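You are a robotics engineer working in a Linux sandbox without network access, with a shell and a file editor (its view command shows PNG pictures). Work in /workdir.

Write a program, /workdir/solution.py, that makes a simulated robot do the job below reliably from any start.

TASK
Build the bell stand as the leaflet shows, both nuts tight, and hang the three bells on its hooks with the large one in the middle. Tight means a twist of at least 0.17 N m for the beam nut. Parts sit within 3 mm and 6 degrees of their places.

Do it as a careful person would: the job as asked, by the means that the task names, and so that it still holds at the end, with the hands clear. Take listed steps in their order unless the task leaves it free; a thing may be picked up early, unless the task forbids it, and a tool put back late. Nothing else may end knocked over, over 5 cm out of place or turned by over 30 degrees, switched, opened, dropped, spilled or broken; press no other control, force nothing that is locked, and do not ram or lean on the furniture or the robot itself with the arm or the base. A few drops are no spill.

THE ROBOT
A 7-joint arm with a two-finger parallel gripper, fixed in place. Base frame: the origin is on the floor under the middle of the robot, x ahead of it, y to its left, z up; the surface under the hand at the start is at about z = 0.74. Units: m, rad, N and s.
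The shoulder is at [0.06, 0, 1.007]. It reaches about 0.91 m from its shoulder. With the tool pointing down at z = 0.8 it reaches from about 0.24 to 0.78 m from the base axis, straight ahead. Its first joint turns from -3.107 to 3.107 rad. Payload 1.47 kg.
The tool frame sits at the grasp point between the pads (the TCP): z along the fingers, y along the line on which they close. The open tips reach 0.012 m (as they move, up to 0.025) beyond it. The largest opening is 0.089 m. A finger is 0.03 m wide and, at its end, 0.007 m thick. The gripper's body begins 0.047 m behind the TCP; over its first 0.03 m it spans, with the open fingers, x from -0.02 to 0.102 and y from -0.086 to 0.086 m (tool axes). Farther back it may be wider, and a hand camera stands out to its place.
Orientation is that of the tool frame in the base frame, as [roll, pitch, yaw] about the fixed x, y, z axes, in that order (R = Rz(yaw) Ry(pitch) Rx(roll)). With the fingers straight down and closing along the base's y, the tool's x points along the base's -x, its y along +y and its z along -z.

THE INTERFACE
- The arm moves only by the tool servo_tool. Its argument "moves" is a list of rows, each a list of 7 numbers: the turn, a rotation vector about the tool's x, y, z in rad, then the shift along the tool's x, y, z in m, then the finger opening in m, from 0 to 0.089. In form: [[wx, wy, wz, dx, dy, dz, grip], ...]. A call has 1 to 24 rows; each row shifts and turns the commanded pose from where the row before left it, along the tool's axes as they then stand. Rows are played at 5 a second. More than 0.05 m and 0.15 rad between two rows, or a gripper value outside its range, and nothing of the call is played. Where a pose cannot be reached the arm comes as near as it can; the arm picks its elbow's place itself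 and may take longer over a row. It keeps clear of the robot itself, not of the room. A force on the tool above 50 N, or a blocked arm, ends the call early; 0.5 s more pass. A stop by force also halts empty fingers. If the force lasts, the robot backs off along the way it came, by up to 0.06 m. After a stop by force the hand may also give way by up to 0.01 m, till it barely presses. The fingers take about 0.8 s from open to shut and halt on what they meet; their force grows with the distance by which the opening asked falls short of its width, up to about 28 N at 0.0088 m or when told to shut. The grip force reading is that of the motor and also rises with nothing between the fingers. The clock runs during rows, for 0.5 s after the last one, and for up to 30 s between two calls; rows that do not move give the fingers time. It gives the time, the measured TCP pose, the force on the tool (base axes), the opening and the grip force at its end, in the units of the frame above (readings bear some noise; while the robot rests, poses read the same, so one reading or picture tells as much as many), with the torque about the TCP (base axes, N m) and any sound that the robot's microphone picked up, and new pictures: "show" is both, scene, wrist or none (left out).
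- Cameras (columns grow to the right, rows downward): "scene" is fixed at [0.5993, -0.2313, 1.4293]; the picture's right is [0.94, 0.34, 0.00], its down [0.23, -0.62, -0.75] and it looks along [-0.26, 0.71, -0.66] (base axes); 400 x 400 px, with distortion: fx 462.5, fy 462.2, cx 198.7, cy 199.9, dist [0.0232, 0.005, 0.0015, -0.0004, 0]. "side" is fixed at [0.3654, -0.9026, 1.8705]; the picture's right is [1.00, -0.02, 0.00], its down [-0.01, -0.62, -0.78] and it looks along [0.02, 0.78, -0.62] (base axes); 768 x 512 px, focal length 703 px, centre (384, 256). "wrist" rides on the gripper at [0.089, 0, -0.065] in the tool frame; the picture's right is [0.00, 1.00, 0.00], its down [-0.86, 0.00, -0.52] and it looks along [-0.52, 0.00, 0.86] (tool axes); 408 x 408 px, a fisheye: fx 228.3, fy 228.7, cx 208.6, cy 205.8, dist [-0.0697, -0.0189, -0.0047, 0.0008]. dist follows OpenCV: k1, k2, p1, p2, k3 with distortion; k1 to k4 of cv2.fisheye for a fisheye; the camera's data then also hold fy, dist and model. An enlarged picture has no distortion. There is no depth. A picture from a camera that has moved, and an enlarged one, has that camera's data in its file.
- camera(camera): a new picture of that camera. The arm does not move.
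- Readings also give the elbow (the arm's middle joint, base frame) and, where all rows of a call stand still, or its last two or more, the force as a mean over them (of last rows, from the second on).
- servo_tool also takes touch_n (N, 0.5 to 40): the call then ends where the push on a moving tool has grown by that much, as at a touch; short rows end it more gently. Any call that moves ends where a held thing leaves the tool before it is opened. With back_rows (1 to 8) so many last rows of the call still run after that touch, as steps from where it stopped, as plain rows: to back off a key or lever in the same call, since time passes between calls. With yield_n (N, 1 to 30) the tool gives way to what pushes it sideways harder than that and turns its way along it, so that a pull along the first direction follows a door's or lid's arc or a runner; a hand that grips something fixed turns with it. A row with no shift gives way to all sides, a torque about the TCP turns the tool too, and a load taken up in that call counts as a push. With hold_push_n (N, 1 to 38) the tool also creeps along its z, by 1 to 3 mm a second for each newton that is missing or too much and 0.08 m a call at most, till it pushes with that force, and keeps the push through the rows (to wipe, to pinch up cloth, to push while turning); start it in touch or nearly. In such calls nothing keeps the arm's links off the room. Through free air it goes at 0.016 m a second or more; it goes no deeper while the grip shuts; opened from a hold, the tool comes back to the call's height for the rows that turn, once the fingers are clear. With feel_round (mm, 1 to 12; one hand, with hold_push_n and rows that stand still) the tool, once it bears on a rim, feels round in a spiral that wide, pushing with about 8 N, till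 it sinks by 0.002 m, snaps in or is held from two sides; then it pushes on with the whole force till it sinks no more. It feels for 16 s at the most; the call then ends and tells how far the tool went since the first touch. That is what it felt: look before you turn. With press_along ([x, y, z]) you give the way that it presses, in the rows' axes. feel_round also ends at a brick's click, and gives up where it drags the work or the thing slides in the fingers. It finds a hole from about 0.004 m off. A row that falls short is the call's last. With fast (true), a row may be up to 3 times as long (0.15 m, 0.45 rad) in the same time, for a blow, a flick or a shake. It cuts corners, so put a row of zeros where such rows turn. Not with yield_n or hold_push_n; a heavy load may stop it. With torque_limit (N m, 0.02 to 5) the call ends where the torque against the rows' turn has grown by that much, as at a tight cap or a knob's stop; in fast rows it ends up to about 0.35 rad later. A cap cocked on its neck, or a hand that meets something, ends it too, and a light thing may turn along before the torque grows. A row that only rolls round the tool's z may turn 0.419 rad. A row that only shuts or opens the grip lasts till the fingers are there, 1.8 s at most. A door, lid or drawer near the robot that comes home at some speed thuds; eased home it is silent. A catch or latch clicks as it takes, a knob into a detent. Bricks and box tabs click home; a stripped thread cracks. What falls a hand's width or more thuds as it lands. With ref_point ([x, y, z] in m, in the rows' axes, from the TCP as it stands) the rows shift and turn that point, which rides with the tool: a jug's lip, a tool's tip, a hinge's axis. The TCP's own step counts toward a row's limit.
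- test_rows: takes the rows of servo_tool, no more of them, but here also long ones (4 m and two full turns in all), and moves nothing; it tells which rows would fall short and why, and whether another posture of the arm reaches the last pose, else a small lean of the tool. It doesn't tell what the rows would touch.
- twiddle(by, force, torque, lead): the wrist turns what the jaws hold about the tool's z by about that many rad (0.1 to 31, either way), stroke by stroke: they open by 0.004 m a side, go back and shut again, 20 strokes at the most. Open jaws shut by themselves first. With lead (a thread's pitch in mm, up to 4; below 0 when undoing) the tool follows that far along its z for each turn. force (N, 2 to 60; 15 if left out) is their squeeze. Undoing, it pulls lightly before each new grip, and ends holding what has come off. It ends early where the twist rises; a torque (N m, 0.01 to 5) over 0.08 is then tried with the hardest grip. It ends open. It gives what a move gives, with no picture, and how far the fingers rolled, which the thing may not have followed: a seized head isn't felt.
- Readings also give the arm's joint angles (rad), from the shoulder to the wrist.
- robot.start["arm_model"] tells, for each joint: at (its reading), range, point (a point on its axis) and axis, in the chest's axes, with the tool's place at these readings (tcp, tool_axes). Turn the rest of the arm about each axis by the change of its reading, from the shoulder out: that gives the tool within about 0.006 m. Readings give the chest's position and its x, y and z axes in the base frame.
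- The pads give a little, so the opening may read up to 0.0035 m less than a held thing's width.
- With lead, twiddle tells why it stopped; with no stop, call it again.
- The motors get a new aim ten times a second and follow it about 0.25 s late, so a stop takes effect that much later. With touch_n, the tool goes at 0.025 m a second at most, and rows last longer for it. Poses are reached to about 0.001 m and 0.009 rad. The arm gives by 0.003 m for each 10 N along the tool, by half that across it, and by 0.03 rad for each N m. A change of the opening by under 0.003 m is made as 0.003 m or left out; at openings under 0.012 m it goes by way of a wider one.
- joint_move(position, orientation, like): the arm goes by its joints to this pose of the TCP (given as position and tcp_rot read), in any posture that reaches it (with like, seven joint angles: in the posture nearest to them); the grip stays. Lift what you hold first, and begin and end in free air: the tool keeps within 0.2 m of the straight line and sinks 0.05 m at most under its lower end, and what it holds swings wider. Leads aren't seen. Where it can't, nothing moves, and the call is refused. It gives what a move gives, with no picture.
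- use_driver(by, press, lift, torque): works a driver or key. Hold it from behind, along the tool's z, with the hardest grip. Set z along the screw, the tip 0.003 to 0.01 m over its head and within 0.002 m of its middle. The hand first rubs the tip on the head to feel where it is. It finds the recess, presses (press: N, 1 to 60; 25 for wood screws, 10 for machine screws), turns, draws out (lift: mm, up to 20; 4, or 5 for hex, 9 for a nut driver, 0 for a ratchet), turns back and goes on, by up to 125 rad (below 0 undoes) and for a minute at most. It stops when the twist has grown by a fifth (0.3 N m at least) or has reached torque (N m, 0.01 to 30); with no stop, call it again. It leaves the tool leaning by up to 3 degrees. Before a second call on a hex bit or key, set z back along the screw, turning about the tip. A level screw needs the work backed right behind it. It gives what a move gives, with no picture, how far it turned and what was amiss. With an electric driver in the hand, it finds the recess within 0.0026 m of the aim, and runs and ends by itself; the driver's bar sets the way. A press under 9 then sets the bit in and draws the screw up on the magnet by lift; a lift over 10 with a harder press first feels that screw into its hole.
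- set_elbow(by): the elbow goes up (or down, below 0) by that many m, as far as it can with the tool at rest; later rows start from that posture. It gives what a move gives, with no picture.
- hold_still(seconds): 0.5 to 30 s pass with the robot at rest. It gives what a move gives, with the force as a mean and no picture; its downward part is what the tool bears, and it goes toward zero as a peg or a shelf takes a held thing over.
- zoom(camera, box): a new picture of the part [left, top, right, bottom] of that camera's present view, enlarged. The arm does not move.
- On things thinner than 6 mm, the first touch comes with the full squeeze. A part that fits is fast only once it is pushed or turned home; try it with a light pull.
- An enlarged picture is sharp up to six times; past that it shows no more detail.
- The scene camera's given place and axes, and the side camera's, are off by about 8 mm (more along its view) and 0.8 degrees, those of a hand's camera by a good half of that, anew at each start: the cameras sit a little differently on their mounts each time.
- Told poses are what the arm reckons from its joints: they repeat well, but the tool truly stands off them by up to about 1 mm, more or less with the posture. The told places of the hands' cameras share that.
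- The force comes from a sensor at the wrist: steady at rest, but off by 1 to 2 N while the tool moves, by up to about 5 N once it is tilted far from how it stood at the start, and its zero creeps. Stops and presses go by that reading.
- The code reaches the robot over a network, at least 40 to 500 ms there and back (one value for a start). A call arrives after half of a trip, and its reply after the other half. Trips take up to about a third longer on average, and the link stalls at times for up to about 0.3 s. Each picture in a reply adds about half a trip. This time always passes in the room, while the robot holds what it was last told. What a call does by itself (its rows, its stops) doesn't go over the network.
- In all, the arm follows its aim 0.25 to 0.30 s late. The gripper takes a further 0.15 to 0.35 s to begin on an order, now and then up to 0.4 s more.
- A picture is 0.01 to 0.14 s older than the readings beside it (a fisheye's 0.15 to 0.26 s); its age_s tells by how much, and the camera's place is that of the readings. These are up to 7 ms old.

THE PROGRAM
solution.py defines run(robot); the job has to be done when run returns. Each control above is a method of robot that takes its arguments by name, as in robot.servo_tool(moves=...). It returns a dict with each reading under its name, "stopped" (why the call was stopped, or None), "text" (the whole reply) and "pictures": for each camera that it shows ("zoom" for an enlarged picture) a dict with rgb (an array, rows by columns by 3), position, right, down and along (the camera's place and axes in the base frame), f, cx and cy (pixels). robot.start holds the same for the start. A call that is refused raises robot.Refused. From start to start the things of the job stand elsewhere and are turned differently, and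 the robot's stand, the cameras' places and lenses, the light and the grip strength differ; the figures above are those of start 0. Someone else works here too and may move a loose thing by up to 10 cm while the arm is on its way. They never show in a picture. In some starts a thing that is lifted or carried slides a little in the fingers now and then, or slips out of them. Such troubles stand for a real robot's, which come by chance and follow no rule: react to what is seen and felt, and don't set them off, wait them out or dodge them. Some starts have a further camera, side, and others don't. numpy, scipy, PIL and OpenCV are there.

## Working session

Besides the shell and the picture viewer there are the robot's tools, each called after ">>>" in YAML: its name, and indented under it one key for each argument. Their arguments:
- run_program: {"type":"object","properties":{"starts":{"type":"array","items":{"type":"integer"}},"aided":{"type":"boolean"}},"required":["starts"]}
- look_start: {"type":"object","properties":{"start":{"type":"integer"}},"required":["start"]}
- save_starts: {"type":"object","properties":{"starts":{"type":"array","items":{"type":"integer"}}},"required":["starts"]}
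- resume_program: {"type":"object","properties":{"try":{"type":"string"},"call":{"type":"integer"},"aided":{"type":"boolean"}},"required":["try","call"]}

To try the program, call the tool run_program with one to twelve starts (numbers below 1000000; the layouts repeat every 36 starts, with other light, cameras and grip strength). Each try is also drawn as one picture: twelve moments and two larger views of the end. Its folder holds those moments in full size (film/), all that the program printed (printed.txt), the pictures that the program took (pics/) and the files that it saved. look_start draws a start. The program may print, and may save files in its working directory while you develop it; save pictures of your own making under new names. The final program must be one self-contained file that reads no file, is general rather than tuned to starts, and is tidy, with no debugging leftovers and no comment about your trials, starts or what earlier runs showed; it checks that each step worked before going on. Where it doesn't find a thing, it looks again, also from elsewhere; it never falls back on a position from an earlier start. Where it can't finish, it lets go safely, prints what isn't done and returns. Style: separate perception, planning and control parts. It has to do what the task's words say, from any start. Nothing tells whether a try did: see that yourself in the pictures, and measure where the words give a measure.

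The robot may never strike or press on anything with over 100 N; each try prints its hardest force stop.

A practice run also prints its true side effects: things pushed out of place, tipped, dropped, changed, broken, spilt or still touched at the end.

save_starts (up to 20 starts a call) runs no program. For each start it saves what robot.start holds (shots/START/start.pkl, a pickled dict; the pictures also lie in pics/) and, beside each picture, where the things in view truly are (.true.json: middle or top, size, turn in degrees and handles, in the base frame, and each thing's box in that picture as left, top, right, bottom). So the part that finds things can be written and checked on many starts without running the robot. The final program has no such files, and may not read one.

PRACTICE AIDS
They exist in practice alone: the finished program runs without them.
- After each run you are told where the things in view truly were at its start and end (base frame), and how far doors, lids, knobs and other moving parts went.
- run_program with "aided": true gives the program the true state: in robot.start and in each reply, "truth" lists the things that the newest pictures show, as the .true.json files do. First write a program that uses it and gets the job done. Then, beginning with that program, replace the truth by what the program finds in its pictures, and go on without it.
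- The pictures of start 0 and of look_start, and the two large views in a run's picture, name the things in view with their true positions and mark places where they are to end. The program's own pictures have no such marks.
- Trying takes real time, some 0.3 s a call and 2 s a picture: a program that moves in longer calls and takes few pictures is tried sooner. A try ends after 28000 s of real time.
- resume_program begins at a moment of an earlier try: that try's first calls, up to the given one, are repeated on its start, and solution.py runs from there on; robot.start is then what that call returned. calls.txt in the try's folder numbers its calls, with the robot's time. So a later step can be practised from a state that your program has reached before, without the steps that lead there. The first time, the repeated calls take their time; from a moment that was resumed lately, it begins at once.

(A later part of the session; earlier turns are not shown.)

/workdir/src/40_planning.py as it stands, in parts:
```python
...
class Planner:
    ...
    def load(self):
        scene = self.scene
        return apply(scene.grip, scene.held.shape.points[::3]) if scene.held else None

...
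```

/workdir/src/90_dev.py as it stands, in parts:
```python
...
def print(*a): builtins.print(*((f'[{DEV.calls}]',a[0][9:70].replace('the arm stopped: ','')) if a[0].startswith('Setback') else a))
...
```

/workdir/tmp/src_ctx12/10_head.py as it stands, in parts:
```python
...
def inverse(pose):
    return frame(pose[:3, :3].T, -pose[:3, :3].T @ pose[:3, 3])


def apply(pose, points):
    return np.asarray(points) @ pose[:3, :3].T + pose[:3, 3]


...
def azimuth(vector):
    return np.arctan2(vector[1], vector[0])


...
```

```bash
cd /workdir; sed -n 1,400p src/30_perception.py
```

```text
# ======================================================================================
# Perception
# ======================================================================================

WIDE_FOCAL, WIDE_SIZE, WIDE_CENTRE = 228.0, (640, 480), np.array([320.0, 280.0])

Match = namedtuple("Match", "view points pixels normals weights offsets backed tolerance")
Prior = namedtuple("Prior", "pose sigmas axes pivot")


def picture_pose(picture):
    axes = np.column_stack([picture["right"], picture["down"], picture["along"]])
    return frame(Rotation.from_matrix(axes).as_matrix(), picture["position"])


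class HandCamera:
    """The fisheye on the hand: its told mount and what calibration adds to that."""

    def __init__(self, start, arm):
        self.lens, self.arm = start["pictures"]["wrist"], arm
        axes = Rotation.from_matrix(np.array(start["arm_model"]["tool_axes"]).T).as_matrix()
        self.told_mount = inverse(frame(axes, start["position"])) @ picture_pose(self.lens)
        self.error = np.zeros(6)  # shift and turn
        self.tint = None
        grid = np.stack(np.meshgrid(*map(np.arange, WIDE_SIZE)), -1)
        self.wide_map = self.raw_pixels((grid - WIDE_CENTRE) / WIDE_FOCAL).astype(np.float32)
        size = np.array(self.lens["rgb"].shape[1::-1])
        self.wide_valid = (((self.wide_map > 2) & (self.wide_map < size - 3)).all(-1)
                           & (np.linalg.norm(self.wide_map - size / 2, axis=-1) < 0.51 * size[0]))

    @property
    def mount(self):
        return self.told_mount @ shift(self.error[:3]) @ spin(self.error[3:6])

    def raw_pixels(self, slopes):
        """Where lines of sight (x / z, y / z) fall in the fisheye's own picture."""
        lens = self.lens
        radius = np.linalg.norm(slopes, axis=-1, keepdims=True) + 1e-9
        theta = np.arctan(radius)
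        bent = theta * (1 + sum(k * theta ** (2 * i + 2) for i, k in enumerate(lens["dist"])))
        return slopes / radius * bent * (lens["f"], lens["fy"]) + (lens["cx"] - .5, lens["cy"] - .5)

    def zoom_box(self, tool, points):
        """The box of the fisheye's picture that holds the points, or None if they are outside."""
        local = apply(inverse(tool @ self.mount), points)
        local = local[local[:, 2] > 0.45 * np.linalg.norm(local, axis=1)]
        if not len(local):
            return None
        pixels = self.raw_pixels(local[:, :2] / local[:, 2:])
        middle, half = (pixels.min(0) + pixels.max(0)) / 2, np.ptp(pixels, axis=0) / 2
        half = np.maximum(half + 4, 28)
        size = self.lens["rgb"].shape[1::-1]
        low, high = np.clip(middle - half, 8, size), np.clip(middle + half, 0, np.array(size) - 8)
        return [int(v) for v in (*low, *high)] if (high - low > 15).all() else None


class View:
    """One picture of the hand camera, without distortion, with a map of how brassy it is."""

    def __init__(self, picture, camera, opening, joints):
        self.camera, self.opening, self.joints = camera, opening, joints
        self.told_tool = picture_pose(picture) @ inverse(camera.told_mount)
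        self.tool = camera.arm.amend(self.told_tool, joints)
        rgb = np.asarray(picture["rgb"], np.float32)
        if picture.get("model") == "fisheye":
            rgb = cv2.remap(rgb, camera.wide_map, None, cv2.INTER_LINEAR)
            self.focal, self.centre, valid = WIDE_FOCAL, WIDE_CENTRE, camera.wide_valid
        else:
            rgb = cv2.GaussianBlur(rgb, (0, 0), 0.8)
            self.focal = picture["f"]
            self.centre = np.array([picture["cx"], picture["cy"]]) - 0.5
            valid = np.ones(rgb.shape[:2], bool)
        self.size, self.valid = np.array(rgb.shape[1::-1]), valid
        self.free = valid & ~self.cover(self.behind_hand, 3 * MM)
        light = rgb.mean(2)
        usable = self.free if self.free.mean() > 0.05 else valid
        self.light = light / max(np.percentile(light[usable], 30), 10)
        yellow = (rgb[..., 1] - rgb[..., 2]) / (rgb[..., 1] + rgb[..., 2] + 20)
        self.tint = np.median(yellow[usable & (self.light < 1.1)])
        self.yellow = yellow - (self.tint if camera.tint is None else camera.tint)
        brass = np.maximum(np.clip((self.yellow - 0.03) / 0.08, 0, 1),
                           0.8 * np.clip((self.light - 1.8) / 0.6, 0, 1))
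        self.image = np.dstack([rgb, brass]).astype(np.float32)
        self.glaring = (light > 200) | (self.light > 2.6)

    @property
    def pose(self):
        return self.tool @ self.camera.mount

    def project(self, points):
        """Pixels and depths of points."""
        local = apply(inverse(self.pose), points)
        depth = local[..., 2]
        return self.focal * local[..., :2] / np.maximum(depth, 5 * MM)[..., None] + self.centre, depth

    def rays(self, pixels):
        slopes = (np.asarray(pixels) - self.centre) / self.focal
        return np.concatenate([slopes, np.ones_like(slopes[..., :1])], -1) @ self.pose[:3, :3].T

    def hit(self, pixel, height):
        """Where a pixel's line of sight meets a level plane, 3 m away at most."""
        eye, ray = self.pose[:3, 3], self.rays(pixel)
        return eye + ray * min((height - eye[2]) / min(ray[2], -1e-3), 3)

    def sample(self, image, pixels, outside=0):
        """An image's values at the nearest pixels."""
        cells = np.round(pixels).astype(int)
        inside = ((cells >= 0) & (cells < self.size)).all(-1)
        cells = np.clip(cells, 0, self.size - 1)
        return np.where(inside, image[cells[..., 1], cells[..., 0]], outside)

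    def behind_hand(self, points, margin=0.0):
        """Whether the fingers or the palm hide each point."""
        eye = self.camera.mount[:3, 3]
        way = apply(inverse(self.tool), points) - eye
        way[np.abs(way) < 1e-9] = 1e-9
        boxes = hand_boxes(self.opening)[:-2] + margin * np.array([[-1], [1]])
        crossing = (boxes - eye) / way[:, None, None]
        enter, leave = crossing.min(2).max(2), crossing.max(2).min(2)
        return ((enter < leave) & (enter < 1) & (leave > 0)).any(1)

    def cover(self, hides, *args):
        """The mask of the pixels where hides(points) holds for points far away."""
        grid = np.stack(np.meshgrid(*(np.arange(2, n + 2, 5) for n in self.size)), -1)
        hidden = hides(self.pose[:3, 3] + 2 * self.rays(grid.reshape(-1, 2)), *args)
        hidden = hidden.reshape(grid.shape[:2]).astype(np.float32)
        return cv2.resize(hidden, tuple(int(n) for n in self.size)) > 0.2


def paint(canvas, pixels, spans, values=None):
    """Fill the convex pieces of a projected shape."""
    fixed = np.round(np.clip(pixels, -4000, 4000) * 16).astype(np.int32)
    for k, (a, b) in enumerate(spans):
        value = 1 if values is None else float(values[k])
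        cv2.fillConvexPoly(canvas, cv2.convexHull(fixed[a:b]), value, shift=4)
    return canvas


class Scenery:
    """What else shows in a view: the depth of other parts, the hand and the leaflet."""

    def __init__(self, view, scene, parts=None):
        self.view, self.scene, self.leaflet = view, scene, leaflet_solid(scene.leaflet, 2 * MM)
        self.parts = list(scene.parts) if parts is None else parts
        self.depth = np.full(view.size[::-1], 9.0, np.float32)
        for part in self.parts:
            pixels, depth = view.project(apply(part.pose, part.shape.vertices))
            pieces = [(depth[a:b].mean(), (a, b)) for a, b in part.shape.spans if depth[a:b].min() > 0.01]
            if not pieces or (pixels.max(0) < 0).any() or (pixels.min(0) > view.size).any():
                continue
            depths, spans = zip(*sorted(pieces, reverse=True))
            self.depth = np.minimum(self.depth, paint(np.full_like(self.depth, 9), pixels, spans, depths))
        self.depth = cv2.erode(self.depth, np.ones((5, 5)))

    def test(self, points):
        """For each point, whether it is in sight, and whether something bright is behind it."""
        view = self.view
        pixels, depth = view.project(points)
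        other = view.sample(self.depth, pixels, 9)
        seen = view.sample(view.valid, pixels, False) & (depth > 0.02) & (other > depth + 0.02)
        seen &= ((pixels > 3) & (pixels < view.size - 4)).all(1) & ~view.behind_hand(points, 0.7 * MM)
        eye = view.pose[:3, 3]
        seen &= ~self.leaflet.hides(eye, points)
        return seen, (other < 8) | self.off_table(eye + 10 * (points - eye))

    def off_table(self, points):
        """Whether the line of sight to each far point ends on the leaflet or the wall."""
        eye, wall = self.view.pose[:3, 3], inverse(self.scene.wall)[0]
        way = points - eye
        ground = eye + way * ((self.scene.table - eye[2]) / np.minimum(way[:, 2:], -1e-3))
        return self.leaflet.hides(eye, points) | (ground @ wall[:3] + wall[3] > -3 * MM)

    def open_ground(self):
        """The mask of the pixels that show neither the hand, the leaflet, the wall nor a known part."""
        behind = cv2.dilate(self.view.cover(self.off_table).astype(np.uint8), np.ones((5, 5)))
        return self.view.free & (self.depth > 8) & (behind == 0)


def outline(view, shape, pose):
    """Points on a shape's outline in a view.

    Returns them in its own frame and as pixels, their normals, and which lie over its own body.
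    """
    pixels, depth = view.project(apply(pose, shape.vertices))
    low = np.maximum(pixels.min(0), 0) - 4
    extent = np.minimum(pixels.max(0), view.size) + 4 - low
    spans = [(a, b) for a, b in shape.spans if depth[a:b].min() > 0.01]
    if (extent < 9).any() or not spans:
        return np.zeros((0, 3)), np.zeros((0, 2)), np.zeros((0, 2)), np.zeros(0, bool)
    mask = paint(np.zeros((2 * extent[::-1] + 1).astype(int), np.uint8), 2 * (pixels - low), spans,
                 [1 + (a >= shape.head_start) for a, _ in spans])
    spacing = np.clip(extent.max() / 70, 1.5, 4)
    starts, ends, shares = [], [], []
    for a, b in spans:
        hull = a + cv2.convexHull(pixels[a:b].astype(np.float32), returnPoints=False)[:, 0]
        after = np.roll(hull, -1)
        lengths = np.linalg.norm(pixels[after] - pixels[hull], axis=1)
        run = np.concatenate([[0], np.cumsum(lengths)])
        at = np.arange(spacing / 2, run[-1], spacing)
        k = np.searchsorted(run, at) - 1
        starts.append(hull[k])
        ends.append(after[k])
        shares.append((at - run[k]) / lengths[k])
    i, j, share = map(np.concatenate, (starts, ends, shares))
    along = pixels[j] - pixels[i]
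    spots = pixels[i] + share[:, None] * along
    normals = along[:, ::-1] * (1, -1) / np.linalg.norm(along, axis=1, keepdims=True)
    keep = ((spots > 0) & (spots < view.size - 1)).all(1)
    in_front = (i >= shape.head_start) & (depth[i] < view.project(apply(pose, shape.centre))[1] - 8 * MM)
    for out in (0.9, 2.5):
        cells = np.clip(np.round(2 * (spots + out * normals - low)), 0, np.array(mask.shape[::-1]) - 1)
        beyond = mask[cells[:, 1].astype(int), cells[:, 0].astype(int)]
        keep &= beyond <= in_front
    share = share * depth[i] / (share * depth[i] + (1 - share) * depth[j])
    points = shape.vertices[i] + share[:, None] * (shape.vertices[j] - shape.vertices[i])
    return points[keep], spots[keep], normals[keep], beyond[keep] > 0


def match_edges(scenery, shape, pose, reach):
    """Look for the brass edge within reach pixels of each visible outline point."""
    view = scenery.view
    points, pixels, normals, inner = outline(view, shape, pose)
    seen, backed = scenery.test(apply(pose, points))
    seen &= (np.abs(points[:, 2] - shape.faint) > 1 * MM) | (pose[2, 2] < 0.7)
    points, pixels, normals, backed = (a[seen] for a in (points, pixels, normals, backed | inner))
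    if not len(points):
        return Match(view, points, pixels, normals, np.zeros(0), np.zeros(0), backed, 0.0)
    below, depth = view.project(apply(pose, points - 5 * MM * Z))
    backed |= (points[:, 2] < shape.skirt) & (((below - pixels) * normals).sum(1) > 0.7)
    steps = np.arange(-np.ceil(reach) - 3, np.ceil(reach) + 3.01, 0.5)
    probes = (pixels[:, None] + steps[:, None] * normals[:, None]).astype(np.float32)
    values = cv2.remap(view.image, probes, None, cv2.INTER_LINEAR, borderMode=cv2.BORDER_REPLICATE)
    change = values[:, 8:-4, :3] - values[:, 4:-8, :3]
    contrast = np.sqrt((change ** 2).mean(2) + 4 * (change[..., 1] - change[..., 2]) ** 2)
    leaving = np.clip(values[:, :-12, 3] - values[:, 12:, 3], 0, 1)
    leaving[backed] = 0.5
    peak = np.zeros(contrast.shape, bool)
    peak[:, 1:-1] = (contrast[:, 1:-1] >= contrast[:, :-2]) & (contrast[:, 1:-1] > contrast[:, 2:])
    strength = peak * contrast / (contrast + 15) * (0.05 + leaving)
    steps = steps[6:-6]
    best = (strength * np.exp(-0.5 * (steps / (0.7 * reach)) ** 2)).argmax(1).clip(1, len(steps) - 2)
    rows = np.arange(len(best))
    before, at, after = (contrast[rows, best + k] for k in (-1, 0, 1))
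    bend = np.minimum(before - 2 * at + after, -1e-6)
    offsets = steps[best] + 0.5 * np.clip(0.5 * (before - after) / bend, -1, 1)
    return Match(view, points, pixels + offsets[:, None] * normals, normals,
                 strength[rows, best], offsets, backed, np.maximum(0.4 * MM * view.focal / depth, 1.3))


def displaced(prior, change):
    """The prior's pose, shifted and turned about its pivot along its axes."""
    return shift(prior.axes @ change[:3]) @ spin(prior.axes @ change[3:], prior.pivot) @ prior.pose


def resting_prior(shape, pose, slide=15 * MM, height=0.5 * MM):
    """A part on a level surface slides and turns freely; one on its side also rolls."""
    centre = apply(pose, shape.centre)
    if abs(pose[2, 2]) > 0.9:
        turn = 1e-4 if shape.turned else 0.3
        return Prior(pose, np.array([slide, slide, height, 0.002, 0.002, turn]), np.eye(3), centre)
    along = unit(pose[:3, 2] * (1, 1, 0))
    axes = np.column_stack([along, np.cross(Z, along), Z])
    roll, pitch = (1e-4, 0.01) if shape.turned else (0.2, 0.04)
    return Prior(pose, np.array([slide, slide, height + 0.3 * MM, roll, pitch, 0.3]), axes, centre)


def held_priors(pose, tool):
    """A held part stays between the pads, but can slide along them and swing about the grip."""
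    pads, sigmas = apply(tool, 0.01 * Z), np.array([5 * MM, 0.4 * MM, 5 * MM, 0.02, 0.15, 0.03])
    slides = [shift((aside * tool[:3, 0] - sag * Z) * MM) for sag in (0, 9, 18) for aside in (0, -9, 9)]
    swings = [spin(swing * tool[:3, 1], pads) for swing in (0.3, -0.3, 0.6, -0.6)]
    return [Prior(change @ pose, sigmas, tool[:3, :3], pads) for change in slides + swings]


def seated_priors(part, seat):
    """A part on a rod has little play, but a nut may be at any height; a bell swings on its hook."""
    if part.kind in BELLS:
        sigmas = np.array([0.5 * MM, 3 * MM, 0.7 * MM, 0.08, 0.08, 0.2])
        return [Prior(part.pose, sigmas, seat[:3, :3], apply(seat, (RING_HEIGHT[part.kind] + 9 * MM) * Z))]
    rise, turn = 3 * MM if part.kind == "nut" else 1 * MM, 1e-4 if part.shape.turned else 0.01
    sigmas = np.array([1 * MM, 1 * MM, rise, 0.005, 0.005, turn])
    poses = [part.pose] + [shift(k * THREAD * Z) @ seat for k in (0, 1) if part.kind == "nut"]
    return [Prior(pose, sigmas, np.eye(3), apply(pose, part.shape.centre)) for pose in poses]


def fit_pose(sceneries, shape, prior, search):
    """Fit a shape's outline to the edges in some views, from up to search metres off.

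    Returns the pose and the last edge matches.
    """
    change, pose = np.zeros(6), prior.pose
    scales = [s.view.focal / max(s.view.project(apply(pose, shape.centre))[1], 0.05) for s in sceneries]
    for stage in (1, 0.7, 0.5, 0.3, 0.2, 0.1, 0, 0):
        reaches = [np.clip(stage * search * scale, 3, 45) for scale in scales]
        matches = [match_edges(s, shape, pose, reach) for s, reach in zip(sceneries, reaches)]
        for _ in range(3):
            normal, pull = np.diag(prior.sigmas ** -2.0), change * prior.sigmas ** -2.0
            for match, reach in zip(matches, reaches):
                view, points = match.view, apply(pose, match.points)
                pixels, depth = view.project(points)
                miss = ((pixels - match.pixels) * match.normals).sum(1)
                slope = np.column_stack([view.focal * match.normals,
                                         -((pixels - view.centre) * match.normals).sum(1)])
                slope = slope / depth[:, None] @ view.pose[:3, :3].T
                lever = points - prior.pivot - prior.axes @ change[:3]
                jacobian = np.hstack([slope @ prior.axes, np.cross(lever, slope) @ prior.axes])
                spread = reach / 3
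                weights = 0.3 * match.weights / (spread ** 2 + miss ** 2)
                normal += jacobian.T @ (jacobian * weights[:, None])
                pull += jacobian.T @ (weights * miss)
            change = change - np.linalg.solve(normal, pull)
            pose = displaced(prior, change)
    return pose, matches


def fit_ring(sceneries, shape, prior):
    """Fit a bell that is nearly at its prior's pose, but may be turned any way about its axis."""
    fits = [fit_pose(sceneries, shape, prior._replace(pose=prior.pose @ spin(turn * DEG * Z)), 3 * MM)
            for turn in range(0, 180, 20)]
    return max(fits, key=lambda fit: support(fit[1])[0])


def support(matches):
    """The share of an outline that has an edge where it should, and how many points tell so."""
    agree = total = 0.0
    for match in matches:
        trust = np.where(match.backed, 0.3, 1.0)
        agree += trust @ ((np.abs(match.offsets) < match.tolerance) & (match.weights > 0.08))
        total += trust.sum()
    return agree / max(total, 1.0), total


def brass_share(scenery, shape, pose):
    """How much of a shape is in sight, and how much of that looks like brass."""
    points = apply(pose, shape.points)
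    seen = scenery.test(points)[0]
    if not seen.any():
        return 0.0, 0.0
    view = scenery.view
    brass = cv2.dilate(view.image[..., 3], np.ones((3, 3)))
    return seen.mean(), (view.sample(brass, view.project(points[seen])[0]) > 0.35).mean()


def brass_patches(scenery):
    """Brass on the dark table that no known part explains, as (point, radius), largest first."""
    view, table = scenery.view, scenery.scene.table
    ground = scenery.open_ground & (cv2.erode(scenery.depth, np.ones((5, 5))) > 8)
    yellow = (view.yellow > 0.085) & ground
    brass = cv2.morphologyEx((yellow | (view.glaring & ground)).astype(np.uint8),
                             cv2.MORPH_CLOSE, np.ones((5, 5)))
    count, labels, stats, centres = cv2.connectedComponentsWithStats(brass)
    patches = []
    for k in range(1, count):
        point = view.hit(centres[k], table + 0.02)
        metres = view.project(point)[1] / view.focal
        area = stats[k, cv2.CC_STAT_AREA] * metres ** 2
        if area < 150 * MM ** 2 or np.linalg.norm(point[:2]) > 1.05 or metres > 2.3 * MM:
            continue
        patch = (labels == k).astype(np.uint8)
        rim = (cv2.dilate(patch, np.ones((9, 9))) > cv2.dilate(patch, np.ones((5, 5)))) & ground
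        if rim.any() and (view.light[rim] < 1.6).mean() > 0.5:
            radius = np.linalg.norm(np.argwhere(patch)[:, ::-1] - centres[k], axis=1).max() * metres
            if radius < 0.3 and view.light[patch > 0].max() > 1.8 and yellow[patch > 0].mean() > 0.1:
                patches.append((area, point, radius))
    return [patch[1:] for patch in sorted(patches, key=lambda patch: -patch[0])]


def guess_poses(scenery, point, kinds, each=3):
    """For each kind, the resting poses whose silhouettes best cover the brass round a point."""
    view, table = scenery.view, scenery.scene.table
    pixel, depth = view.project(point)
    scale = min(1.0, depth / view.focal / (0.9 * MM))
    ground = scenery.open_ground.astype(np.float32)
    brass = view.image[..., 3] * ground * ((view.yellow > 0.03) | view.glaring)
    ground, brass = (cv2.resize(image.astype(np.float32), None, fx=scale, fy=scale,
                                interpolation=cv2.INTER_AREA) for image in (ground, brass))
    count, labels = cv2.connectedComponents((cv2.dilate(brass, np.ones((3, 3))) > 0.5).astype(np.uint8))
    if count < 2:
        return []
    cells = np.argwhere(labels)
    nearness = np.exp(-((cells[:, ::-1] - pixel * scale) ** 2).sum(1) / (2 * 15 ** 2))
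    brass = brass * (labels == np.bincount(labels[labels > 0], nearness + 1e-9).argmax())
    area, pad = brass.sum(), 40
    ground, brass = (np.pad(image, pad) for image in (ground, brass))
    guesses = []
    for kind in kinds:
        shape, scored = SHAPES[kind], []
        for rest in shape.rests:
            height = apply(rest, shape.points.mean(0))
            middle = view.hit(pixel, table + height[2])
            pose = shift(middle - height) @ rest
            pixels = view.project(apply(pose, shape.vertices))[0] * scale
            low = pixels.min(0) - 1
            size = (pixels.max(0) + 2 - low).astype(int)[::-1]
            if (size >= brass.shape).any():
                continue
            mask = paint(np.zeros(size, np.float32), pixels - low, shape.spans)
            if not 0.15 * area < mask.sum() < 2.5 * area:
                continue
```

```bash
cd /workdir; sed -n 400,790p src/30_perception.py
```

```text
                continue
            covered, visible = (cv2.matchTemplate(image, mask, cv2.TM_CCORR) for image in (brass, ground))
            overlap = covered / (area + 2 * (visible - covered) + 0.3 * (mask.sum() - visible))
            _, score, _, corner = cv2.minMaxLoc(overlap)
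            moved = view.hit(pixel + (np.array(corner) - pad - low) / scale, middle[2])
            scored.append((score, shift(moved - middle) @ pose))
        chosen = []
        for score, pose in sorted(scored, key=lambda entry: -entry[0]):
            if len(chosen) < each and all(np.linalg.norm(turn_between(pose, other)) > 28 * DEG
                                          for _, _, other in chosen):
                chosen.append((score, kind, pose))
        guesses += chosen
    return sorted(guesses, key=lambda guess: -guess[0])


def identify(scenery, point, kinds, height_error=0.7 * MM):
    """The part that best explains the brass round a point, or None."""
    guesses = guess_poses(scenery, point, kinds)
    best, best_merit = None, 0.0
    for overlap, kind, pose in guesses[:8]:
        if overlap < 0.55 * guesses[0][0]:
            break
        shape = SHAPES[kind]
        prior = resting_prior(shape, pose, height=height_error)
        pose, matches = fit_pose([scenery], shape, prior, 4 * MM + 2 * height_error)
        if kind in BELLS and support(matches)[0] > 0.55:
            pose, matches = fit_ring([scenery], shape, resting_prior(shape, pose))
        agreement, count = support(matches)
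        visible, brassy = brass_share(scenery, shape, pose)
        merit = agreement ** 2 * overlap
        if agreement > 0.74 and count > 25 and visible > 0.55 and brassy > 0.85 and merit > best_merit:
            best, best_merit = Part(kind, pose), merit
    return best


def edge_evidence(scenery, reach):
    """For each pixel and each of eight directions, from 0 to 1, whether a new edge is that near.

    Two more layers tell where there may be brass, and where there may be bare table. Where
    something else shows, all are in between.
    """
    view, scene = scenery.view, scenery.scene
    shade = cv2.GaussianBlur(np.log(view.image[..., :3] + 15), (0, 0), 1.0)
    shade = np.dstack([shade.mean(2), *(1.5 * (shade[..., k] - shade[..., 2]) for k in (0, 1))])
    dx, dy = (cv2.Sobel(shade, cv2.CV_32F, k, 1 - k) for k in (1, 0))
    edges = cv2.Canny((1e3 * dx).astype(np.int16), (1e3 * dy).astype(np.int16), 120, 240, L2gradient=True)
    directions = np.arctan2(2 * (dx * dy).sum(2), (dx * dx - dy * dy).sum(2))
    known = np.zeros_like(edges)
    for part in scenery.parts:
        for pixel in outline(view, part.shape, part.pose)[1]:
            cv2.circle(known, np.round(pixel).astype(int).tolist(), 2, 1, -1)
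    layers = []
    for direction in np.arange(8) * np.pi / 4:
        fitting = (edges > 0) & (known == 0) & (np.cos(directions - direction) > np.cos(45 * DEG))
        layers.append(np.exp(-(cv2.distanceTransform(np.uint8(~fitting), cv2.DIST_L2, 3) / reach) ** 2))
    brass = view.image[..., 3]
    layers += [cv2.dilate(brass, np.ones((3, 3))), np.where(scenery.open_ground, 1 - brass, 0.8)]
    evidence = np.dstack(layers)
    others = Scenery(view, scene, [part for part in scenery.parts if part.kind != "base"])
    evidence[~others.open_ground] = [0.45] * 8 + [0.7] * 2
    evidence[[0, -1]] = evidence[:, [0, -1]] = [0.35] * 8 + [0.5] * 2
    return evidence


def sweep(sceneries, shape, spots, count=14):
    """The resting poses at some spots whose outlines have the most edges in all the views."""
    middle, found = np.median(spots, axis=0), []
    offsets = (spots - middle).astype(np.float32)
    maps = [edge_evidence(s, 3 * MM * s.view.focal / s.view.project(middle)[1]) for s in sceneries]
    for rest in shape.rests + shape.leans:
        pose, scores = shift(middle) @ rest, np.zeros(len(spots))
        for scenery, evidence in zip(sceneries, maps):
            view = scenery.view
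            points, _, normals, inner = outline(view, shape, pose)
            pick = np.flatnonzero(~inner)[::max((~inner).sum() // 24, 1)]
            layers = np.round(np.arctan2(normals[pick, 1], normals[pick, 0]) * 8 / np.pi).astype(int) % 8
            layers = np.concatenate([layers, np.repeat([8, 9], len(pick[::2]))])
            rim = apply(inverse(view.pose) @ pose, points[pick])
            across = np.pad(normals[pick[::2]], ((0, 0), (0, 1))) * MM
            local = np.vstack([rim, rim[::2] - 2 * across, rim[::2] + 4 * across]).astype(np.float32)
            local = local + (offsets @ view.pose[:3, :3]).astype(np.float32)[:, None]
            scale = view.focal / np.maximum(local[..., 2], 5 * MM)
            u, v = (np.clip(scale * local[..., k] + view.centre[k] + 0.5, 0, view.size[k] - 1).astype(int)
                    for k in (0, 1))
            scores += evidence[v, u, layers].sum(1) / max(len(layers), 1)
        for _ in range(3):
            best = scores.argmax()
            found.append((scores[best], shift(offsets[best]) @ pose))
            scores[np.linalg.norm(spots - spots[best], axis=1) < 0.015] = 0
    chosen = []
    for _, pose in sorted(found, key=lambda entry: -entry[0]):
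        alike = [other for other in chosen if np.linalg.norm(apply(pose - other, shape.centre)) < 0.02]
        if len(chosen) < count and len(alike) < count // 2 and not any(
                np.linalg.norm(turn_between(pose, other)) < 20 * DEG for other in alike):
            chosen.append(pose)
    return chosen


def free_fit(sceneries, part, poses):
    """The best fit of a part that may lie any way, starting from each of some poses.

    Returns the share of its outline that has edges, each view being allowed a little play, and its pose.
    """
    shape, best, scene = part.shape, (0.0, None), sceneries[0].scene
    others = cKDTree(np.vstack([other.points for other in sceneries[0].parts] + [-Z]))
    solid = np.vstack([other.points for other in sceneries[0].parts if other.kind != "base"] + [-Z])
    for pose in poses:
        for search in (8 * MM, 3 * MM):
            prior = Prior(pose, np.repeat([8 * MM, 0.25], 3), np.eye(3), apply(pose, shape.centre))
            pose, matches = fit_pose(sceneries, shape, prior, search)
        if part.kind in BELLS and support(matches)[0] > 0.55:
            pose, matches = fit_ring(sceneries, shape, prior._replace(pose=pose))
        points = apply(pose, shape.points)
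        depth = np.maximum(scene.table - points[:, 2], -sceneries[0].leaflet.distance(points)).max()
        agreement, count = support(matches)
        if (agreement > 0.7 * best[0] and count > 40 and depth < 5 * MM
                and (others.query(points)[0] < 2 * MM).mean() < 0.25
                and not shape.encloses(apply(inverse(pose), solid), 4 * MM)):
            play = prior._replace(pose=pose, sigmas=np.repeat([0.3 * MM, 1e-3], 3))
            agreement = support([fit_pose([scenery], shape, play, 0)[1][0] for scenery in sceneries])[0]
            best = max(best, (agreement, pose), key=lambda entry: entry[0])
    return best


def calibrate(camera, base, views, matches, table):
    """Fit the camera's mount, the joints' offsets and the base's pose to its edges in some views.

    Each view is allowed a little play. Returns the table's height; the rest is set in place.
    """
    prior = resting_prior(base.shape, shift((table - base.bottom) * Z) @ base.pose, 0.03, 0.3 * MM)
    sigmas = np.concatenate([np.repeat([6 * MM, 0.01], 3), [2 * MM], prior.sigmas, [0.004] * 5,
                             *[np.repeat([0.12 * MM, 0.0005], 3)] * len(matches)])

    def settle(values):
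        camera.error, camera.arm.offsets = values[:6], np.pad(values[13:18], 1)
        base.pose = shift(values[6] * Z) @ displaced(prior, values[7:13])
        for view in views:
            view.tool = camera.arm.amend(view.told_tool, view.joints)
        return table + values[6]

    def misses(scaled):
        values = scaled * sigmas
        settle(values)
        rows = [scaled] + [(view.tool - view.told_tool)[:3, 3] / (1.5 * MM) for view in views]
        for match, play in zip(matches, values[18:].reshape(-1, 6)):
            pose = shift(play[:3]) @ spin(play[3:], match.view.tool[:3, 3]) @ base.pose
            pixels, depth = match.view.project(apply(pose, match.points))
            miss = ((pixels - match.pixels) * match.normals).sum(1) * depth / match.view.focal
            weights = match.weights / (1 + match.offsets ** 2)
            rows.append(miss / (0.15 * MM) * np.sqrt(6 * weights / max(weights.sum(), 20)))
        return np.concatenate(rows)

    return settle(least_squares(misses, np.zeros(len(sigmas)), method="lm").x * sigmas)


def whiteness(views, points, leaflet=None):
    """How much lighter than the table some points look, from 0 to 1; 0.5 where they don't show."""
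    total, seen = np.zeros((2, len(points)))
    for view in views:
        eye, (pixels, depth) = view.pose[:3, 3], view.project(points)
        weight = view.sample(view.free, pixels, False) * (depth > 0.1)
        weight = weight / np.maximum(np.linalg.norm(points - eye, axis=1), 0.1) ** 6
        if leaflet is not None:
            weight *= ~leaflet.hides(eye, points)
        total += weight * np.clip(view.sample(view.light, pixels) - 1.4, 0, 1)
        seen += weight
    return np.where(seen > 0, total / np.maximum(seen, 1e-6), 0.5).astype(np.float32)


def find_leaflet(views, table):
    """The leaflet's pose, from its bright front edge on the dark table, or None."""
    cell, half = 4 * MM, 275
    axis = (np.arange(2 * half + 1) - half) * cell
    ground = np.dstack([*np.meshgrid(axis, axis), np.full((len(axis),) * 2, table)])
    white = whiteness(views, ground.reshape(-1, 3)).reshape(ground.shape[:2])
    width = int(round(LEAFLET_WIDTH / cell))
    end = width // 2
    best = (0.35, None)
    for bearing in np.arange(-180, 180, 1.0):
        turning = cv2.getRotationMatrix2D((half, half), bearing, 1)
        turned = cv2.warpAffine(white, turning, white.shape, borderValue=0.5)[:, half:]
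        strip, spot = cv2.blur(turned, (3, width - 4)), cv2.blur(turned, (3, 5))
        behind, corner = np.roll(strip, -2, 1), np.roll(spot, -3, 1)
        edges = [behind - np.roll(strip, 2, 1)]
        edges += [np.roll(corner, side * (end - 3), 0) - np.roll(corner, side * (end + 3), 0)
                  for side in (-1, 1)]
        _, score, _, (x, y) = cv2.minMaxLoc(0.6 * np.minimum.reduce(edges) + 0.4 * edges[0])
        if score > best[0]:
            best = (score, spin(bearing * DEG * Z) @ shift([x * cell, (y - half) * cell, table]))
    return best[1]


def find_wall(views, leaflet):
    """A pose on the table's back edge, x into the wall; at the leaflet's back if none shows."""
    depths, beside = np.arange(-8, 60) * 3 * MM + LEAFLET_DEPTH, np.arange(-0.6, 0.6, 0.01)
    grid = np.array(list(itertools.product(depths, beside[np.abs(beside) > 0.23], [0])))
    best = (0.1, leaflet @ shift(LEAFLET_DEPTH * X))
    for turn in np.arange(-4, 4.1, 0.5) * DEG:
        pose = leaflet @ spin(turn * Z)
        white = whiteness(views, apply(pose, grid), leaflet_solid(leaflet, 15 * MM))
        profile = white.reshape(len(depths), -1).mean(1)
        rise = profile[4:] - profile[:-4]
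        if rise.max() > best[0]:
            best = (rise.max(), pose @ shift(depths[rise.argmax() + 2] * X))
    return best[1]


class Eyes:
    """Takes pictures with the hand camera and keeps the scene in step with them."""

    def __init__(self, robot, hand, scene):
        self.robot, self.hand, self.scene = robot, hand, scene
        self.camera = HandCamera(robot.start, hand.arm)

    def view(self, points=None, margin=0.0):
        """A new picture: the whole, or a close-up round some points (None if they are outside)."""
        self.hand.settle()
        if points is None:
            picture = self.robot.camera(camera="wrist")["pictures"]["wrist"]
        else:
            around = margin * np.vstack([np.eye(3), -np.eye(3)])
            box = self.camera.zoom_box(self.hand.pose, (points[:, None] + around).reshape(-1, 3))
            if box is None:
                return None
            picture = self.robot.zoom(camera="wrist", box=box)["pictures"]["zoom"]
        view = View(picture, self.camera, self.hand.width, self.hand.joints)
        if self.scene.held:
            self.scene.held.pose = view.tool @ self.scene.grip
        return view

    def size_up(self, views):
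        """Find the leaflet, the wall and, roughly, the base. Returns whether all were found."""
        scene = self.scene
        self.camera.tint = np.median([view.tint for view in views])
        scene.leaflet = find_leaflet(views, scene.table)
        if scene.leaflet is None:
            return False
        scene.wall = find_wall(views, scene.leaflet)
        patches = [(scenery, point, radius) for scenery in (Scenery(view, scene) for view in views)
                   for point, radius in brass_patches(scenery) if radius > 0.07]
        for scenery, point, _ in sorted(patches, key=lambda patch: patch[0].view.project(patch[1])[1]):
            base = identify(scenery, point, ["base"], 6 * MM)
            if base:
                scene.parts = [base]
                return True
        return False

    def calibrate(self, views):
        """Calibrate on views of the base from different sides. Returns whether they served."""
        scene, base = self.scene, self.scene.first("base")
        for search, height in ((20 * MM, 8 * MM), (6 * MM, 2 * MM), (2 * MM, 0.5 * MM)):
            prior = resting_prior(base.shape, base.pose, height=height)
            fits = [fit_pose([Scenery(view, scene, [])], base.shape, prior, search)[1] for view in views]
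            good = [matches[0] for matches in fits if support(matches)[0] > 0.7]
            if len(good) < 4:
                return False
            scene.table = calibrate(self.camera, base, views, good, scene.table)
        return True

    def scan(self):
        """Drop the loose parts that have left their places, and add those that have turned up.

        Returns the places of brass that could not be made out.
        """
        scene, view = self.scene, self.view()
        confirmed, tried, unexplained = [], [], []
        for part in scene.loose():
            visible, brassy = brass_share(Scenery(view, scene, scene.besides(part)), part.shape, part.pose)
            if visible > 0.4 and view.project(part.centre)[1] < 0.55:
                if brassy < 0.75 and not (part.examined and brassy > 0.4):
                    scene.lose(part)
                else:
                    confirmed.append(part)
        while len(tried) < 12:
            patches = [(point, radius) for point, radius in brass_patches(Scenery(view, scene))
                       if all(np.linalg.norm(point - other) > 0.015 for other in tried)]
            kinds = set(scene.missing()) | {part.kind for part in scene.loose() if part not in confirmed}
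            if not patches or not kinds:
                break
            point, radius = patches[0]
            tried.append(point)
            if not scene.missing() and np.linalg.norm(point - view.tool[:3, 3]) > 0.35:
                continue
            close = self.view(point[None], 1.3 * radius + 0.015)
            part = close and identify(Scenery(close, scene), point, sorted(kinds))
            if part and self.admit(part, confirmed):
                confirmed.append(part)
            else:
                unexplained.append(point)
        return unexplained

    def admit(self, part, confirmed):
        """Add a part to the scene, in place of one of its kind that may have been moved."""
        scene = self.scene
        if part.kind not in scene.missing():
            doubtful = [other for other in scene.loose()
                        if other.kind == part.kind and other not in confirmed]
            gone = min(doubtful, key=lambda other: np.linalg.norm(other.centre - part.centre))
            if np.linalg.norm(gone.centre - part.centre) > 0.16:
                return False
            scene.parts.remove(gone)
        scene.parts.append(part)
        return True

    def examine(self, views, part, place, radius):
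        """Fit a part to views from several sides, however it lies round a place.

        Returns the share of its outline that has edges there.
        """
        scene = self.scene
        sceneries = [Scenery(view, scene, scene.besides(part)) for view in views if view]
        if len(sceneries) < 2:
            return 0.0
        poses = sweep(sceneries, part.shape, scene.landing_spots(part.kind, place, radius))
        poses += [scene.seat_pose(seat) @ spin(turn * Z) for seat in scene.open_seats()
                  for turn in (0, np.pi) if seat.kind == part.kind]
        agreement, pose = free_fit(sceneries, part, poses + [part.pose])
        if pose is not None:
            part.pose, part.examined = pose, True
            part.pose = scene.settled(part)
        return agreement

    def fit(self, part, priors_in, search, needed=0.65, margin=0.05):
        """The part's pose in a new close-up, or None if it does not show where it is expected.

        priors_in gives the likely poses for a view. Small changes are tried first, and a larger
        one has to fit better by a margin; in clutter, where edges match by chance, by more.
        """
        view = self.view(part.points[::10], search + (12 if part is self.scene.held else 4) * MM)
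        if view is None:
            return None
        scenery, best = Scenery(view, self.scene, self.scene.besides(part)), None
        priors = priors_in(view)
        for prior, reach in [(priors[0], 1.5 * MM), (priors[0], 5 * MM)] + [(p, search) for p in priors]:
            pose, matches = fit_pose([scenery], part.shape, prior, reach)
            agreement, count = support(matches)
            agreement -= 0.15 * (reach > 1.5 * MM and count < 80)
            if agreement > needed and count > 20 and brass_share(scenery, part.shape, pose)[1] > 0.8:
                best, needed = pose, agreement + margin
            if needed > 0.9 + margin:
                break
        return best

    def locate(self, part, search=6 * MM, needed=0.65):
        """Measure where a part rests. Returns whether it was found."""
        poses, margin = [self.scene.settled(part)], 0.05
        if part.kind == "nut" and not part.upright:  # end on, it looks much the same either way round
            poses, margin = poses + [spin(np.pi * Z, apply(poses[0], 11.5 * MM * Z)) @ poses[0]], 0.02
        if part.kind == "beam":  # most of its outline also matches one hook further along
            poses += [poses[0] @ shift(x * X) for x in (-HOOK_SPACING, HOOK_SPACING)]
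        priors = [resting_prior(part.shape, pose) for pose in poses]
        pose = self.fit(part, lambda view: priors, search, needed, margin)
        if pose is not None and part.kind == "base":
            self.scene.move_base(pose)
        if pose is not None:
            part.pose = pose
            part.pose = shift(max(self.scene.table - part.bottom, 0) * Z) @ pose
        return pose is not None

    def check_stand(self):
        """Measure where the stand is. Returns whether it was found."""
        return self.locate(self.scene.whole_stand())

    def check_seat(self, part):
        """Measure a part on the stand. Returns whether it sits as it should."""
        seat = self.scene.seat_pose(part.seat)
        pose = self.fit(part, lambda view: seated_priors(part, seat), 4 * MM)
        if pose is None or not self.scene.is_seated(pose, part.seat):
            return False
        part.pose = seat if part.kind == "pillar" else pose
        return True

    def check_grip(self):
        """Measure how the held part lies in the hand. Returns whether it could be made out."""
        scene, part = self.scene, self.scene.held
        self.hand.settle()
        part.pose = self.hand.pose @ scene.grip
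        pose = self.fit(part, lambda view: held_priors(part.pose, view.tool), 7 * MM, margin=0.1)
        if pose is not None:
            part.pose, scene.grip = pose, scene.grip @ inverse(part.pose) @ pose
        return pose is not None
```

```bash
cd /workdir; export OPENBLAS_NUM_THREADS=1; cat > tmp/t25.py <<'E'
exec(open('/workdir/tools/load.py').read())
for d in sorted(glob.glob('/workdir/runs/0[34][0-9]_start*/dbg/')):
    try:
        start=pickle.load(open(d+'start.pkl','rb')); t=[t for t in start.get('truth',[]) if 'leaflet' in t['name']]
        fs=sorted(glob.glob(d+'state_*.pkl'))
        s=pickle.load(open(fs[-1],'rb'))
        if not t or s['leaflet'] is None: continue
        t=t[0]; L=s['leaflet']
        c=apply(inverse(L),t['centre'])
        print(d[14:26],(c*1e3).round(1),round(np.degrees(azimuth(L[:3,0])),1),t['yaw'],t.get('size'))
    except Exception as e: print(d,e)
E
python3 tmp/t25.py | tail -70
```

```text
030_start61/ [ 94.2  -0.5 133.9] -2.0 -91.0 [0.42, 0.193, 0.265]
030_start72/ [ 98.3  -0.4 133.3] 45.0 -46.0 [0.42, 0.193, 0.265]
030_start73/ [ 99.   -0.7 133.7] -1.0 -91.0 [0.42, 0.193, 0.265]
030_start75/ [ 97.7  -1.4 133.3] 45.0 -45.0 [0.42, 0.193, 0.265]
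030_start76/ [ 97.   -3.4 133.2] 2.0 -89.0 [0.42, 0.193, 0.265]
031_start76/ [ 97.   -3.4 133.2] 2.0 -89.0 [0.42, 0.193, 0.265]
033_start83/ [ 95.1  -3.  134. ] 45.0 -45.0 [0.42, 0.193, 0.265]
033_start84/ [ 96.   -2.  133.6] 0.0 -90.0 [0.42, 0.193, 0.265]
033_start85/ [ 95.9  -1.7 133.8] 45.0 -45.0 [0.42, 0.193, 0.265]
033_start86/ [ 96.5   1.4 133.9] 44.0 -45.0 [0.42, 0.193, 0.265]
033_start88/ [ 97.8   0.7 134.1] 3.0 -87.0 [0.42, 0.193, 0.265]
033_start89/ [ 96.9  -0.3 134. ] 48.0 -43.0 [0.42, 0.193, 0.265]
034_start85/ [ 95.9  -1.7 133.8] 45.0 -45.0 [0.42, 0.193, 0.265]
035_start73/ [ 99.   -0.7 133.7] -1.0 -91.0 [0.42, 0.193, 0.265]
036_start109 [ 97.    0.  133.9] 0.0 -91.0 [0.42, 0.193, 0.265]
036_start111 [ 93.7  -1.4 133.4] 45.0 -45.0 [0.42, 0.193, 0.265]
036_start112 [ 97.   -3.4 133.5] 2.0 -89.0 [0.42, 0.193, 0.265]
036_start114 [ 96.7  -1.7 133.5] 44.0 -45.0 [0.42, 0.193, 0.265]
036_start115 [ 97.1  -0.4 133. ] -1.0 -91.0 [0.42, 0.193, 0.265]
037_start109 [ 97.    0.  133.9] 0.0 -91.0 [0.42, 0.193, 0.265]
038_start118 [ 98.    5.  133.8] 0.0 -89.0 [0.42, 0.193, 0.265]
038_start119 [ 95.7  -1.8 133.6] 46.0 -45.0 [0.42, 0.193, 0.265]
038_start122 [ 95.9   0.4 135.3] 45.0 -45.0 [0.42, 0.193, 0.265]
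038_start124 [ 97.8   0.7 134.1] 3.0 -87.0 [0.42, 0.193, 0.265]
040_start125 [ 92.9  -0.3 134.3] 48.0 -43.0 [0.42, 0.193, 0.265]
040_start128 [ 96.6   0.7 133.4] 1.0 -89.0 [0.42, 0.193, 0.265]
040_start131 [ 97.7  -0.3 134. ] 45.0 -45.0 [0.42, 0.193, 0.265]
040_start132 [ 97.    0.  133.8] 0.0 -90.0 [0.42, 0.193, 0.265]
040_start133 [ 94.2  -0.5 133.9] -2.0 -91.0 [0.42, 0.193, 0.265]
042_start33/ [ 95.1   2.5 133.5] 46.0 -44.0 [0.42, 0.193, 0.265]
042_start34/ [ 95.9  -1.7 134. ] 45.0 -45.0 [0.42, 0.193, 0.265]
042_start35/ [ 95.8  -1.2 133.4] 46.0 -44.0 [0.42, 0.193, 0.265]
```

```bash
cd /workdir; cat tools/lg.sh; grep -n "NUDGE.*True" runs/*/log.txt | cut -c1-200; f=$(grep -l "NUDGE.*True" runs/*/log.txt | head -1); grep -A22 "NUDGE.*True" $f | cut -c1-260 | head -60
```

```text
#!/bin/bash
# lg.sh RUN FROM TO [width] : log lines by call number
awk -v a=$2 -v b=$3 '{n=substr($1,2)+0; if(n>=a&&n<=b) print}' /workdir/runs/$1/log.txt | grep -v "hold_still  {'seconds': 0.5} .*q  $" | sed -E 's/ +/ /g; s/the force on the tool changed by as much as was asked.*/TOUCH/; s/, /,/g' | cut -c1-${4:-200}
runs/022_start2/log.txt:159:[199 332s] NUDGE (array([0.28 , 0.599, 0.785]), array([-0.016, -0.012,  0.   ]), True) 2.5s
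runs/022_start2/log.txt:189:[240 408s] NUDGE (array([0.281, 0.6  , 0.785]), array([-0.016, -0.012,  0.   ]), True) 2.8s
[199 332s] NUDGE (array([0.28 , 0.599, 0.785]), array([-0.016, -0.012,  0.   ]), True) 2.5s
[200 342s]   servo_tool 3  [0.1785, 0.5862, 0.9096] F [0.53, -0.29, -0.91] T [0.03, -0.01, 0.02] w 0.0 20.2 q  
[201 345s]   joint_move   [0.2266, 0.5844, 0.8711] F [0.6, -0.2, -1.0] T [0.01, 0.04, -0.01] w 0.0 20.6 q [1.38, 0.59, 0.04, 1.52, -0.4, 1.12, -0.28] 
[202 349s]   joint_move   [0.2796, 0.5989, 0.8548] F [0.4, -0.1, -1.0] T [0.02, 0.06, 0.0] w 0.0 20.7 q [1.18, 0.68, 0.05, 1.4, -0.04, 1.06, -2.54] 
[204 350s] scan gone [] missing [] 0.1s
[205 350s] fit pillar   [  0.98 214.  ]  moved [-0.2  0.1 -0.2] [-0.  -0.   0.1] [0.2902, 0.5866, 0.7511] yaw 126.7 tilt 92.1 ERR [0.2, 0.6, 0.1] true yaw -145.0 tilt 92
[206 351s]   servo_tool 2  [0.2796, 0.599, 0.8324] F [0.5, -0.1, -0.8] T [0.02, 0.08, -0.01] w 0.0 20.3 q  
[207 354s]   servo_tool 10 {'touch_n': 4.0} [0.2797, 0.5986, 0.7877] F [0.4, 0.1, -0.7] T [-0.02, 0.05, -0.01] w 0.0 20.3 q  
[208 355s]   servo_tool 2 {'touch_n': 2.0} [0.2799, 0.5988, 0.7844] F [0.4, -0.2, -0.6] T [0.03, 0.07, 0.0] w 0.0 20.6 q  stopped in row 2: the force on the tool changed by as much as was asked; the commanded pose now lies on the row's line, as far along as th
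[209 357s]   servo_tool 7 {'hold_push_n': 4.0} [0.2651, 0.5886, 0.7843] F [1.5, -0.1, 4.2] T [0.03, -0.03, -0.04] w 0.0 20.9 q  
[210 360s]   servo_tool 14 {'touch_n': 12.0} [0.2638, 0.5865, 0.851] F [0.4, -0.2, -0.7] T [0.04, 0.07, -0.01] w 0.0 21.2 q  
[210 360s] STEP  ['first pillar']
[211 362s]   joint_move   [0.2758, 0.5804, 0.9626] F [0.6, -0.4, -0.9] T [0.05, 0.09, -0.02] w 0.0 20.4 q [1.16, 0.56, 0.04, 1.27, 0.06, 1.34, -1.96] 
[212 364s]   servo_tool 3  [0.2756, 0.5806, 0.9633] F [0.42, -0.13, -0.87] T [0.0, 0.06, -0.02] w 0.0888 0.2 q  
[215 368s]   joint_move   [0.2221, 0.5719, 0.9309] F [0.5, -0.1, -0.9] T [0.0, 0.02, -0.01] w 0.0888 0.0 q [1.4, 0.52, 0.01, 1.46, -0.35, 1.28, 0.01] 
[216 372s]   joint_move   [0.1608, 0.5805, 0.9267] F [0.5, -0.1, -0.8] T [0.02, -0.02, 0.02] w 0.0888 0.1 q [1.63, 0.47, 0.01, 1.64, -0.76, 1.21, 1.99] 
[219 375s]   joint_move   [0.3178, 0.5183, 0.9522] F [0.4, -0.3, -1.0] T [0.07, 0.08, -0.01] w 0.0888 0.0 q [1.07, 0.3, -0.02, 1.74, 0.22, 1.01, 1.98] 
[222 378s]   joint_move   [0.2991, 0.523, 0.9528] F [0.2, -0.4, -0.9] T [0.1, 0.04, -0.01] w 0.0888 0.1 q [1.06, 0.21, 0.03, 1.9, 0.23, 0.82, 0.68] 
[223 380s]   joint_move   [0.2824, 0.5226, 0.9562] F [0.5, -0.2, -0.8] T [0.09, 0.06, 0.01] w 0.0888 0.0 q [1.07, 0.12, 0.06, 2.05, 0.26, 0.64, -0.63] 
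[225 382s] EXAMINE pillar 0.13 4 0.73 [0.2918, 0.5876, 0.7512] yaw 127.1 tilt 92.4 ERR [-0.2, 0.6, -0.8] true yaw -145.0 tilt 92 rel [ 79. -95.  11.] 5.9s
[226 389s]   joint_move   [0.2923, 0.579, 0.9214] F [0.3, -0.2, -0.6] T [0.05, 0.03, -0.01] w 0.0888 0.0 q [1.16, 0.5, 0.03, 1.52, 0.02, 1.04, -0.4] 
[229 393s]   joint_move   [0.2916, 0.5639, 0.9195] F [0.2, -0.2, -0.7] T [0.07, 0.04, -0.01] w 0.0888 0.0 q [1.14, 0.41, 0.03, 1.67, 0.06, 0.92, 1.12] 
[230 395s]   joint_move   [0.2914, 0.5464, 0.9159] F [0.4, -0.1, -0.6] T [0.05, 0.07, 0.01] w 0.0888 0.1 q [1.14, 0.33, 0.0, 1.83, 0.12, 0.8, 2.64] 
--
[240 408s] NUDGE (array([0.281, 0.6  , 0.785]), array([-0.016, -0.012,  0.   ]), True) 2.8s
[241 418s]   servo_tool 3  [0.3007, 0.5881, 0.9217] F [0.28, -0.46, -0.81] T [0.1, 0.03, -0.02] w 0.0 23.2 q  
[242 420s]   joint_move   [0.2809, 0.5996, 0.8537] F [0.7, -0.7, -1.4] T [0.09, 0.12, 0.0] w 0.0 23.0 q [1.18, 0.69, 0.06, 1.4, -0.04, 1.06, -2.55] 
[244 420s] scan gone [] missing [] 0.1s
[245 420s] fit pillar   [  0.98 221.  ]  moved [-0.1 -0.2  0.3] [-0.1 -0.1 -0.1] [0.2917, 0.5875, 0.7514] yaw 126.9 tilt 92.5 ERR [-0.3, 0.5, -0.6] true yaw -145.0 tilt 92
[246 422s]   servo_tool 2  [0.2815, 0.5992, 0.833] F [0.3, -0.5, -0.7] T [0.1, 0.04, -0.01] w 0.0 22.6 q  
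[247 425s]   servo_tool 10 {'touch_n': 4.0} [0.2815, 0.5994, 0.7876] F [0.3, -0.5, -0.8] T [0.07, 0.04, 0.0] w 0.0 22.1 q  
[248 426s]   servo_tool 2 {'touch_n': 2.0} [0.2816, 0.5995, 0.7847] F [0.0, -0.5, 0.0] T [0.09, 0.04, 0.0] w 0.0 22.6 q  stopped in row 2: the force on the tool changed by as much as was asked; the commanded pose now lies on the row's line, as far along as the
[249 428s]   servo_tool 7 {'hold_push_n': 4.0} [0.2664, 0.5889, 0.7845] F [1.0, 0.3, 3.8] T [0.13, -0.03, -0.01] w 0.0 22.5 q  
[250 431s]   servo_tool 14 {'touch_n': 12.0} [0.2656, 0.5877, 0.8508] F [0.2, -0.5, -0.9] T [0.09, 0.04, 0.0] w 0.0 23.1 q  
[250 431s] STEP  ['first pillar']
[251 433s]   joint_move   [0.2775, 0.5814, 0.964] F [0.4, -0.2, -0.9] T [0.06, 0.05, -0.02] w 0.0 22.5 q [1.15, 0.57, 0.04, 1.27, 0.06, 1.34, -1.97] 
[252 435s]   servo_tool 3  [0.2772, 0.5814, 0.9636] F [0.13, -0.51, -0.91] T [0.09, 0.02, -0.01] w 0.0888 0.1 q  
[255 439s]   joint_move   [0.224, 0.5723, 0.9316] F [0.2, -0.5, -0.9] T [0.06, -0.01, 0.01] w 0.0888 0.0 q [1.42, 0.52, -0.02, 1.46, -0.32, 1.26, -0.01] 
[256 442s]   joint_move   [0.1626, 0.5815, 0.9272] F [0.6, -0.1, -0.7] T [0.01, 0.01, 0.02] w 0.0888 0.1 q [1.62, 0.47, 0.02, 1.64, -0.77, 1.21, 1.99] 
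[259 445s]   joint_move   [0.3196, 0.52, 0.9522] F [0.3, -0.7, -0.7] T [0.12, 0.06, 0.0] w 0.0888 0.1 q [1.06, 0.3, -0.01, 1.74, 0.22, 1.0, 1.99] 
[262 449s]   joint_move   [0.3008, 0.5246, 0.9536] F [0.2, -0.5, -0.8] T [0.11, 0.02, -0.01] w 0.0888 0.0 q [1.04, 0.21, 0.04, 1.89, 0.23, 0.82, 0.69] 
[263 451s]   joint_move   [0.2833, 0.5229, 0.956] F [0.2, -0.4, -0.7] T [0.12, 0.02, 0.0] w 0.0888 0.0 q [1.13, 0.12, -0.0, 2.05, 0.28, 0.64, -0.64] 
[265 452s] EXAMINE pillar 0.13 4 0.73 [0.2832, 0.5815, 0.7512] yaw 125.0 tilt 92.3 ERR [0.2, 0.5, 0.2] true yaw -144.0 tilt 92 rel [ 84. -86.  11.] 5.7s
[266 460s]   joint_move   [0.283, 0.5733, 0.9218] F [0.1, -0.5, -0.4] T [0.08, 0.02, 0.0] w 0.0888 0.0 q [1.17, 0.46, 0.02, 1.58, 0.03, 1.02, -0.39] 
[269 463s]   joint_move   [0.2839, 0.557, 0.95] F [0.0, -0.3, -0.7] T [0.07, 0.0, -0.02] w 0.0888 0.0 q [1.16, 0.35, 0.02, 1.67, 0.07, 0.99, 1.14] 
[270 466s]   joint_move   [0.2826, 0.54, 0.9762] F [0.0, -0.5, -0.8] T [0.12, 0.0, 0.0] w 0.0888 0.0 q [1.19, 0.23, -0.04, 1.78, 0.12, 0.93, 2.67] 
[271 467s]   joint_move   [0.2834, 0.5399, 0.9158] F [-0.1, -0.6, -0.7] T [0.11, -0.02, -0.01] w 0.0888 0.0 q [1.18, 0.3, -0.03, 1.87, 0.13, 0.78, 2.64] 
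```

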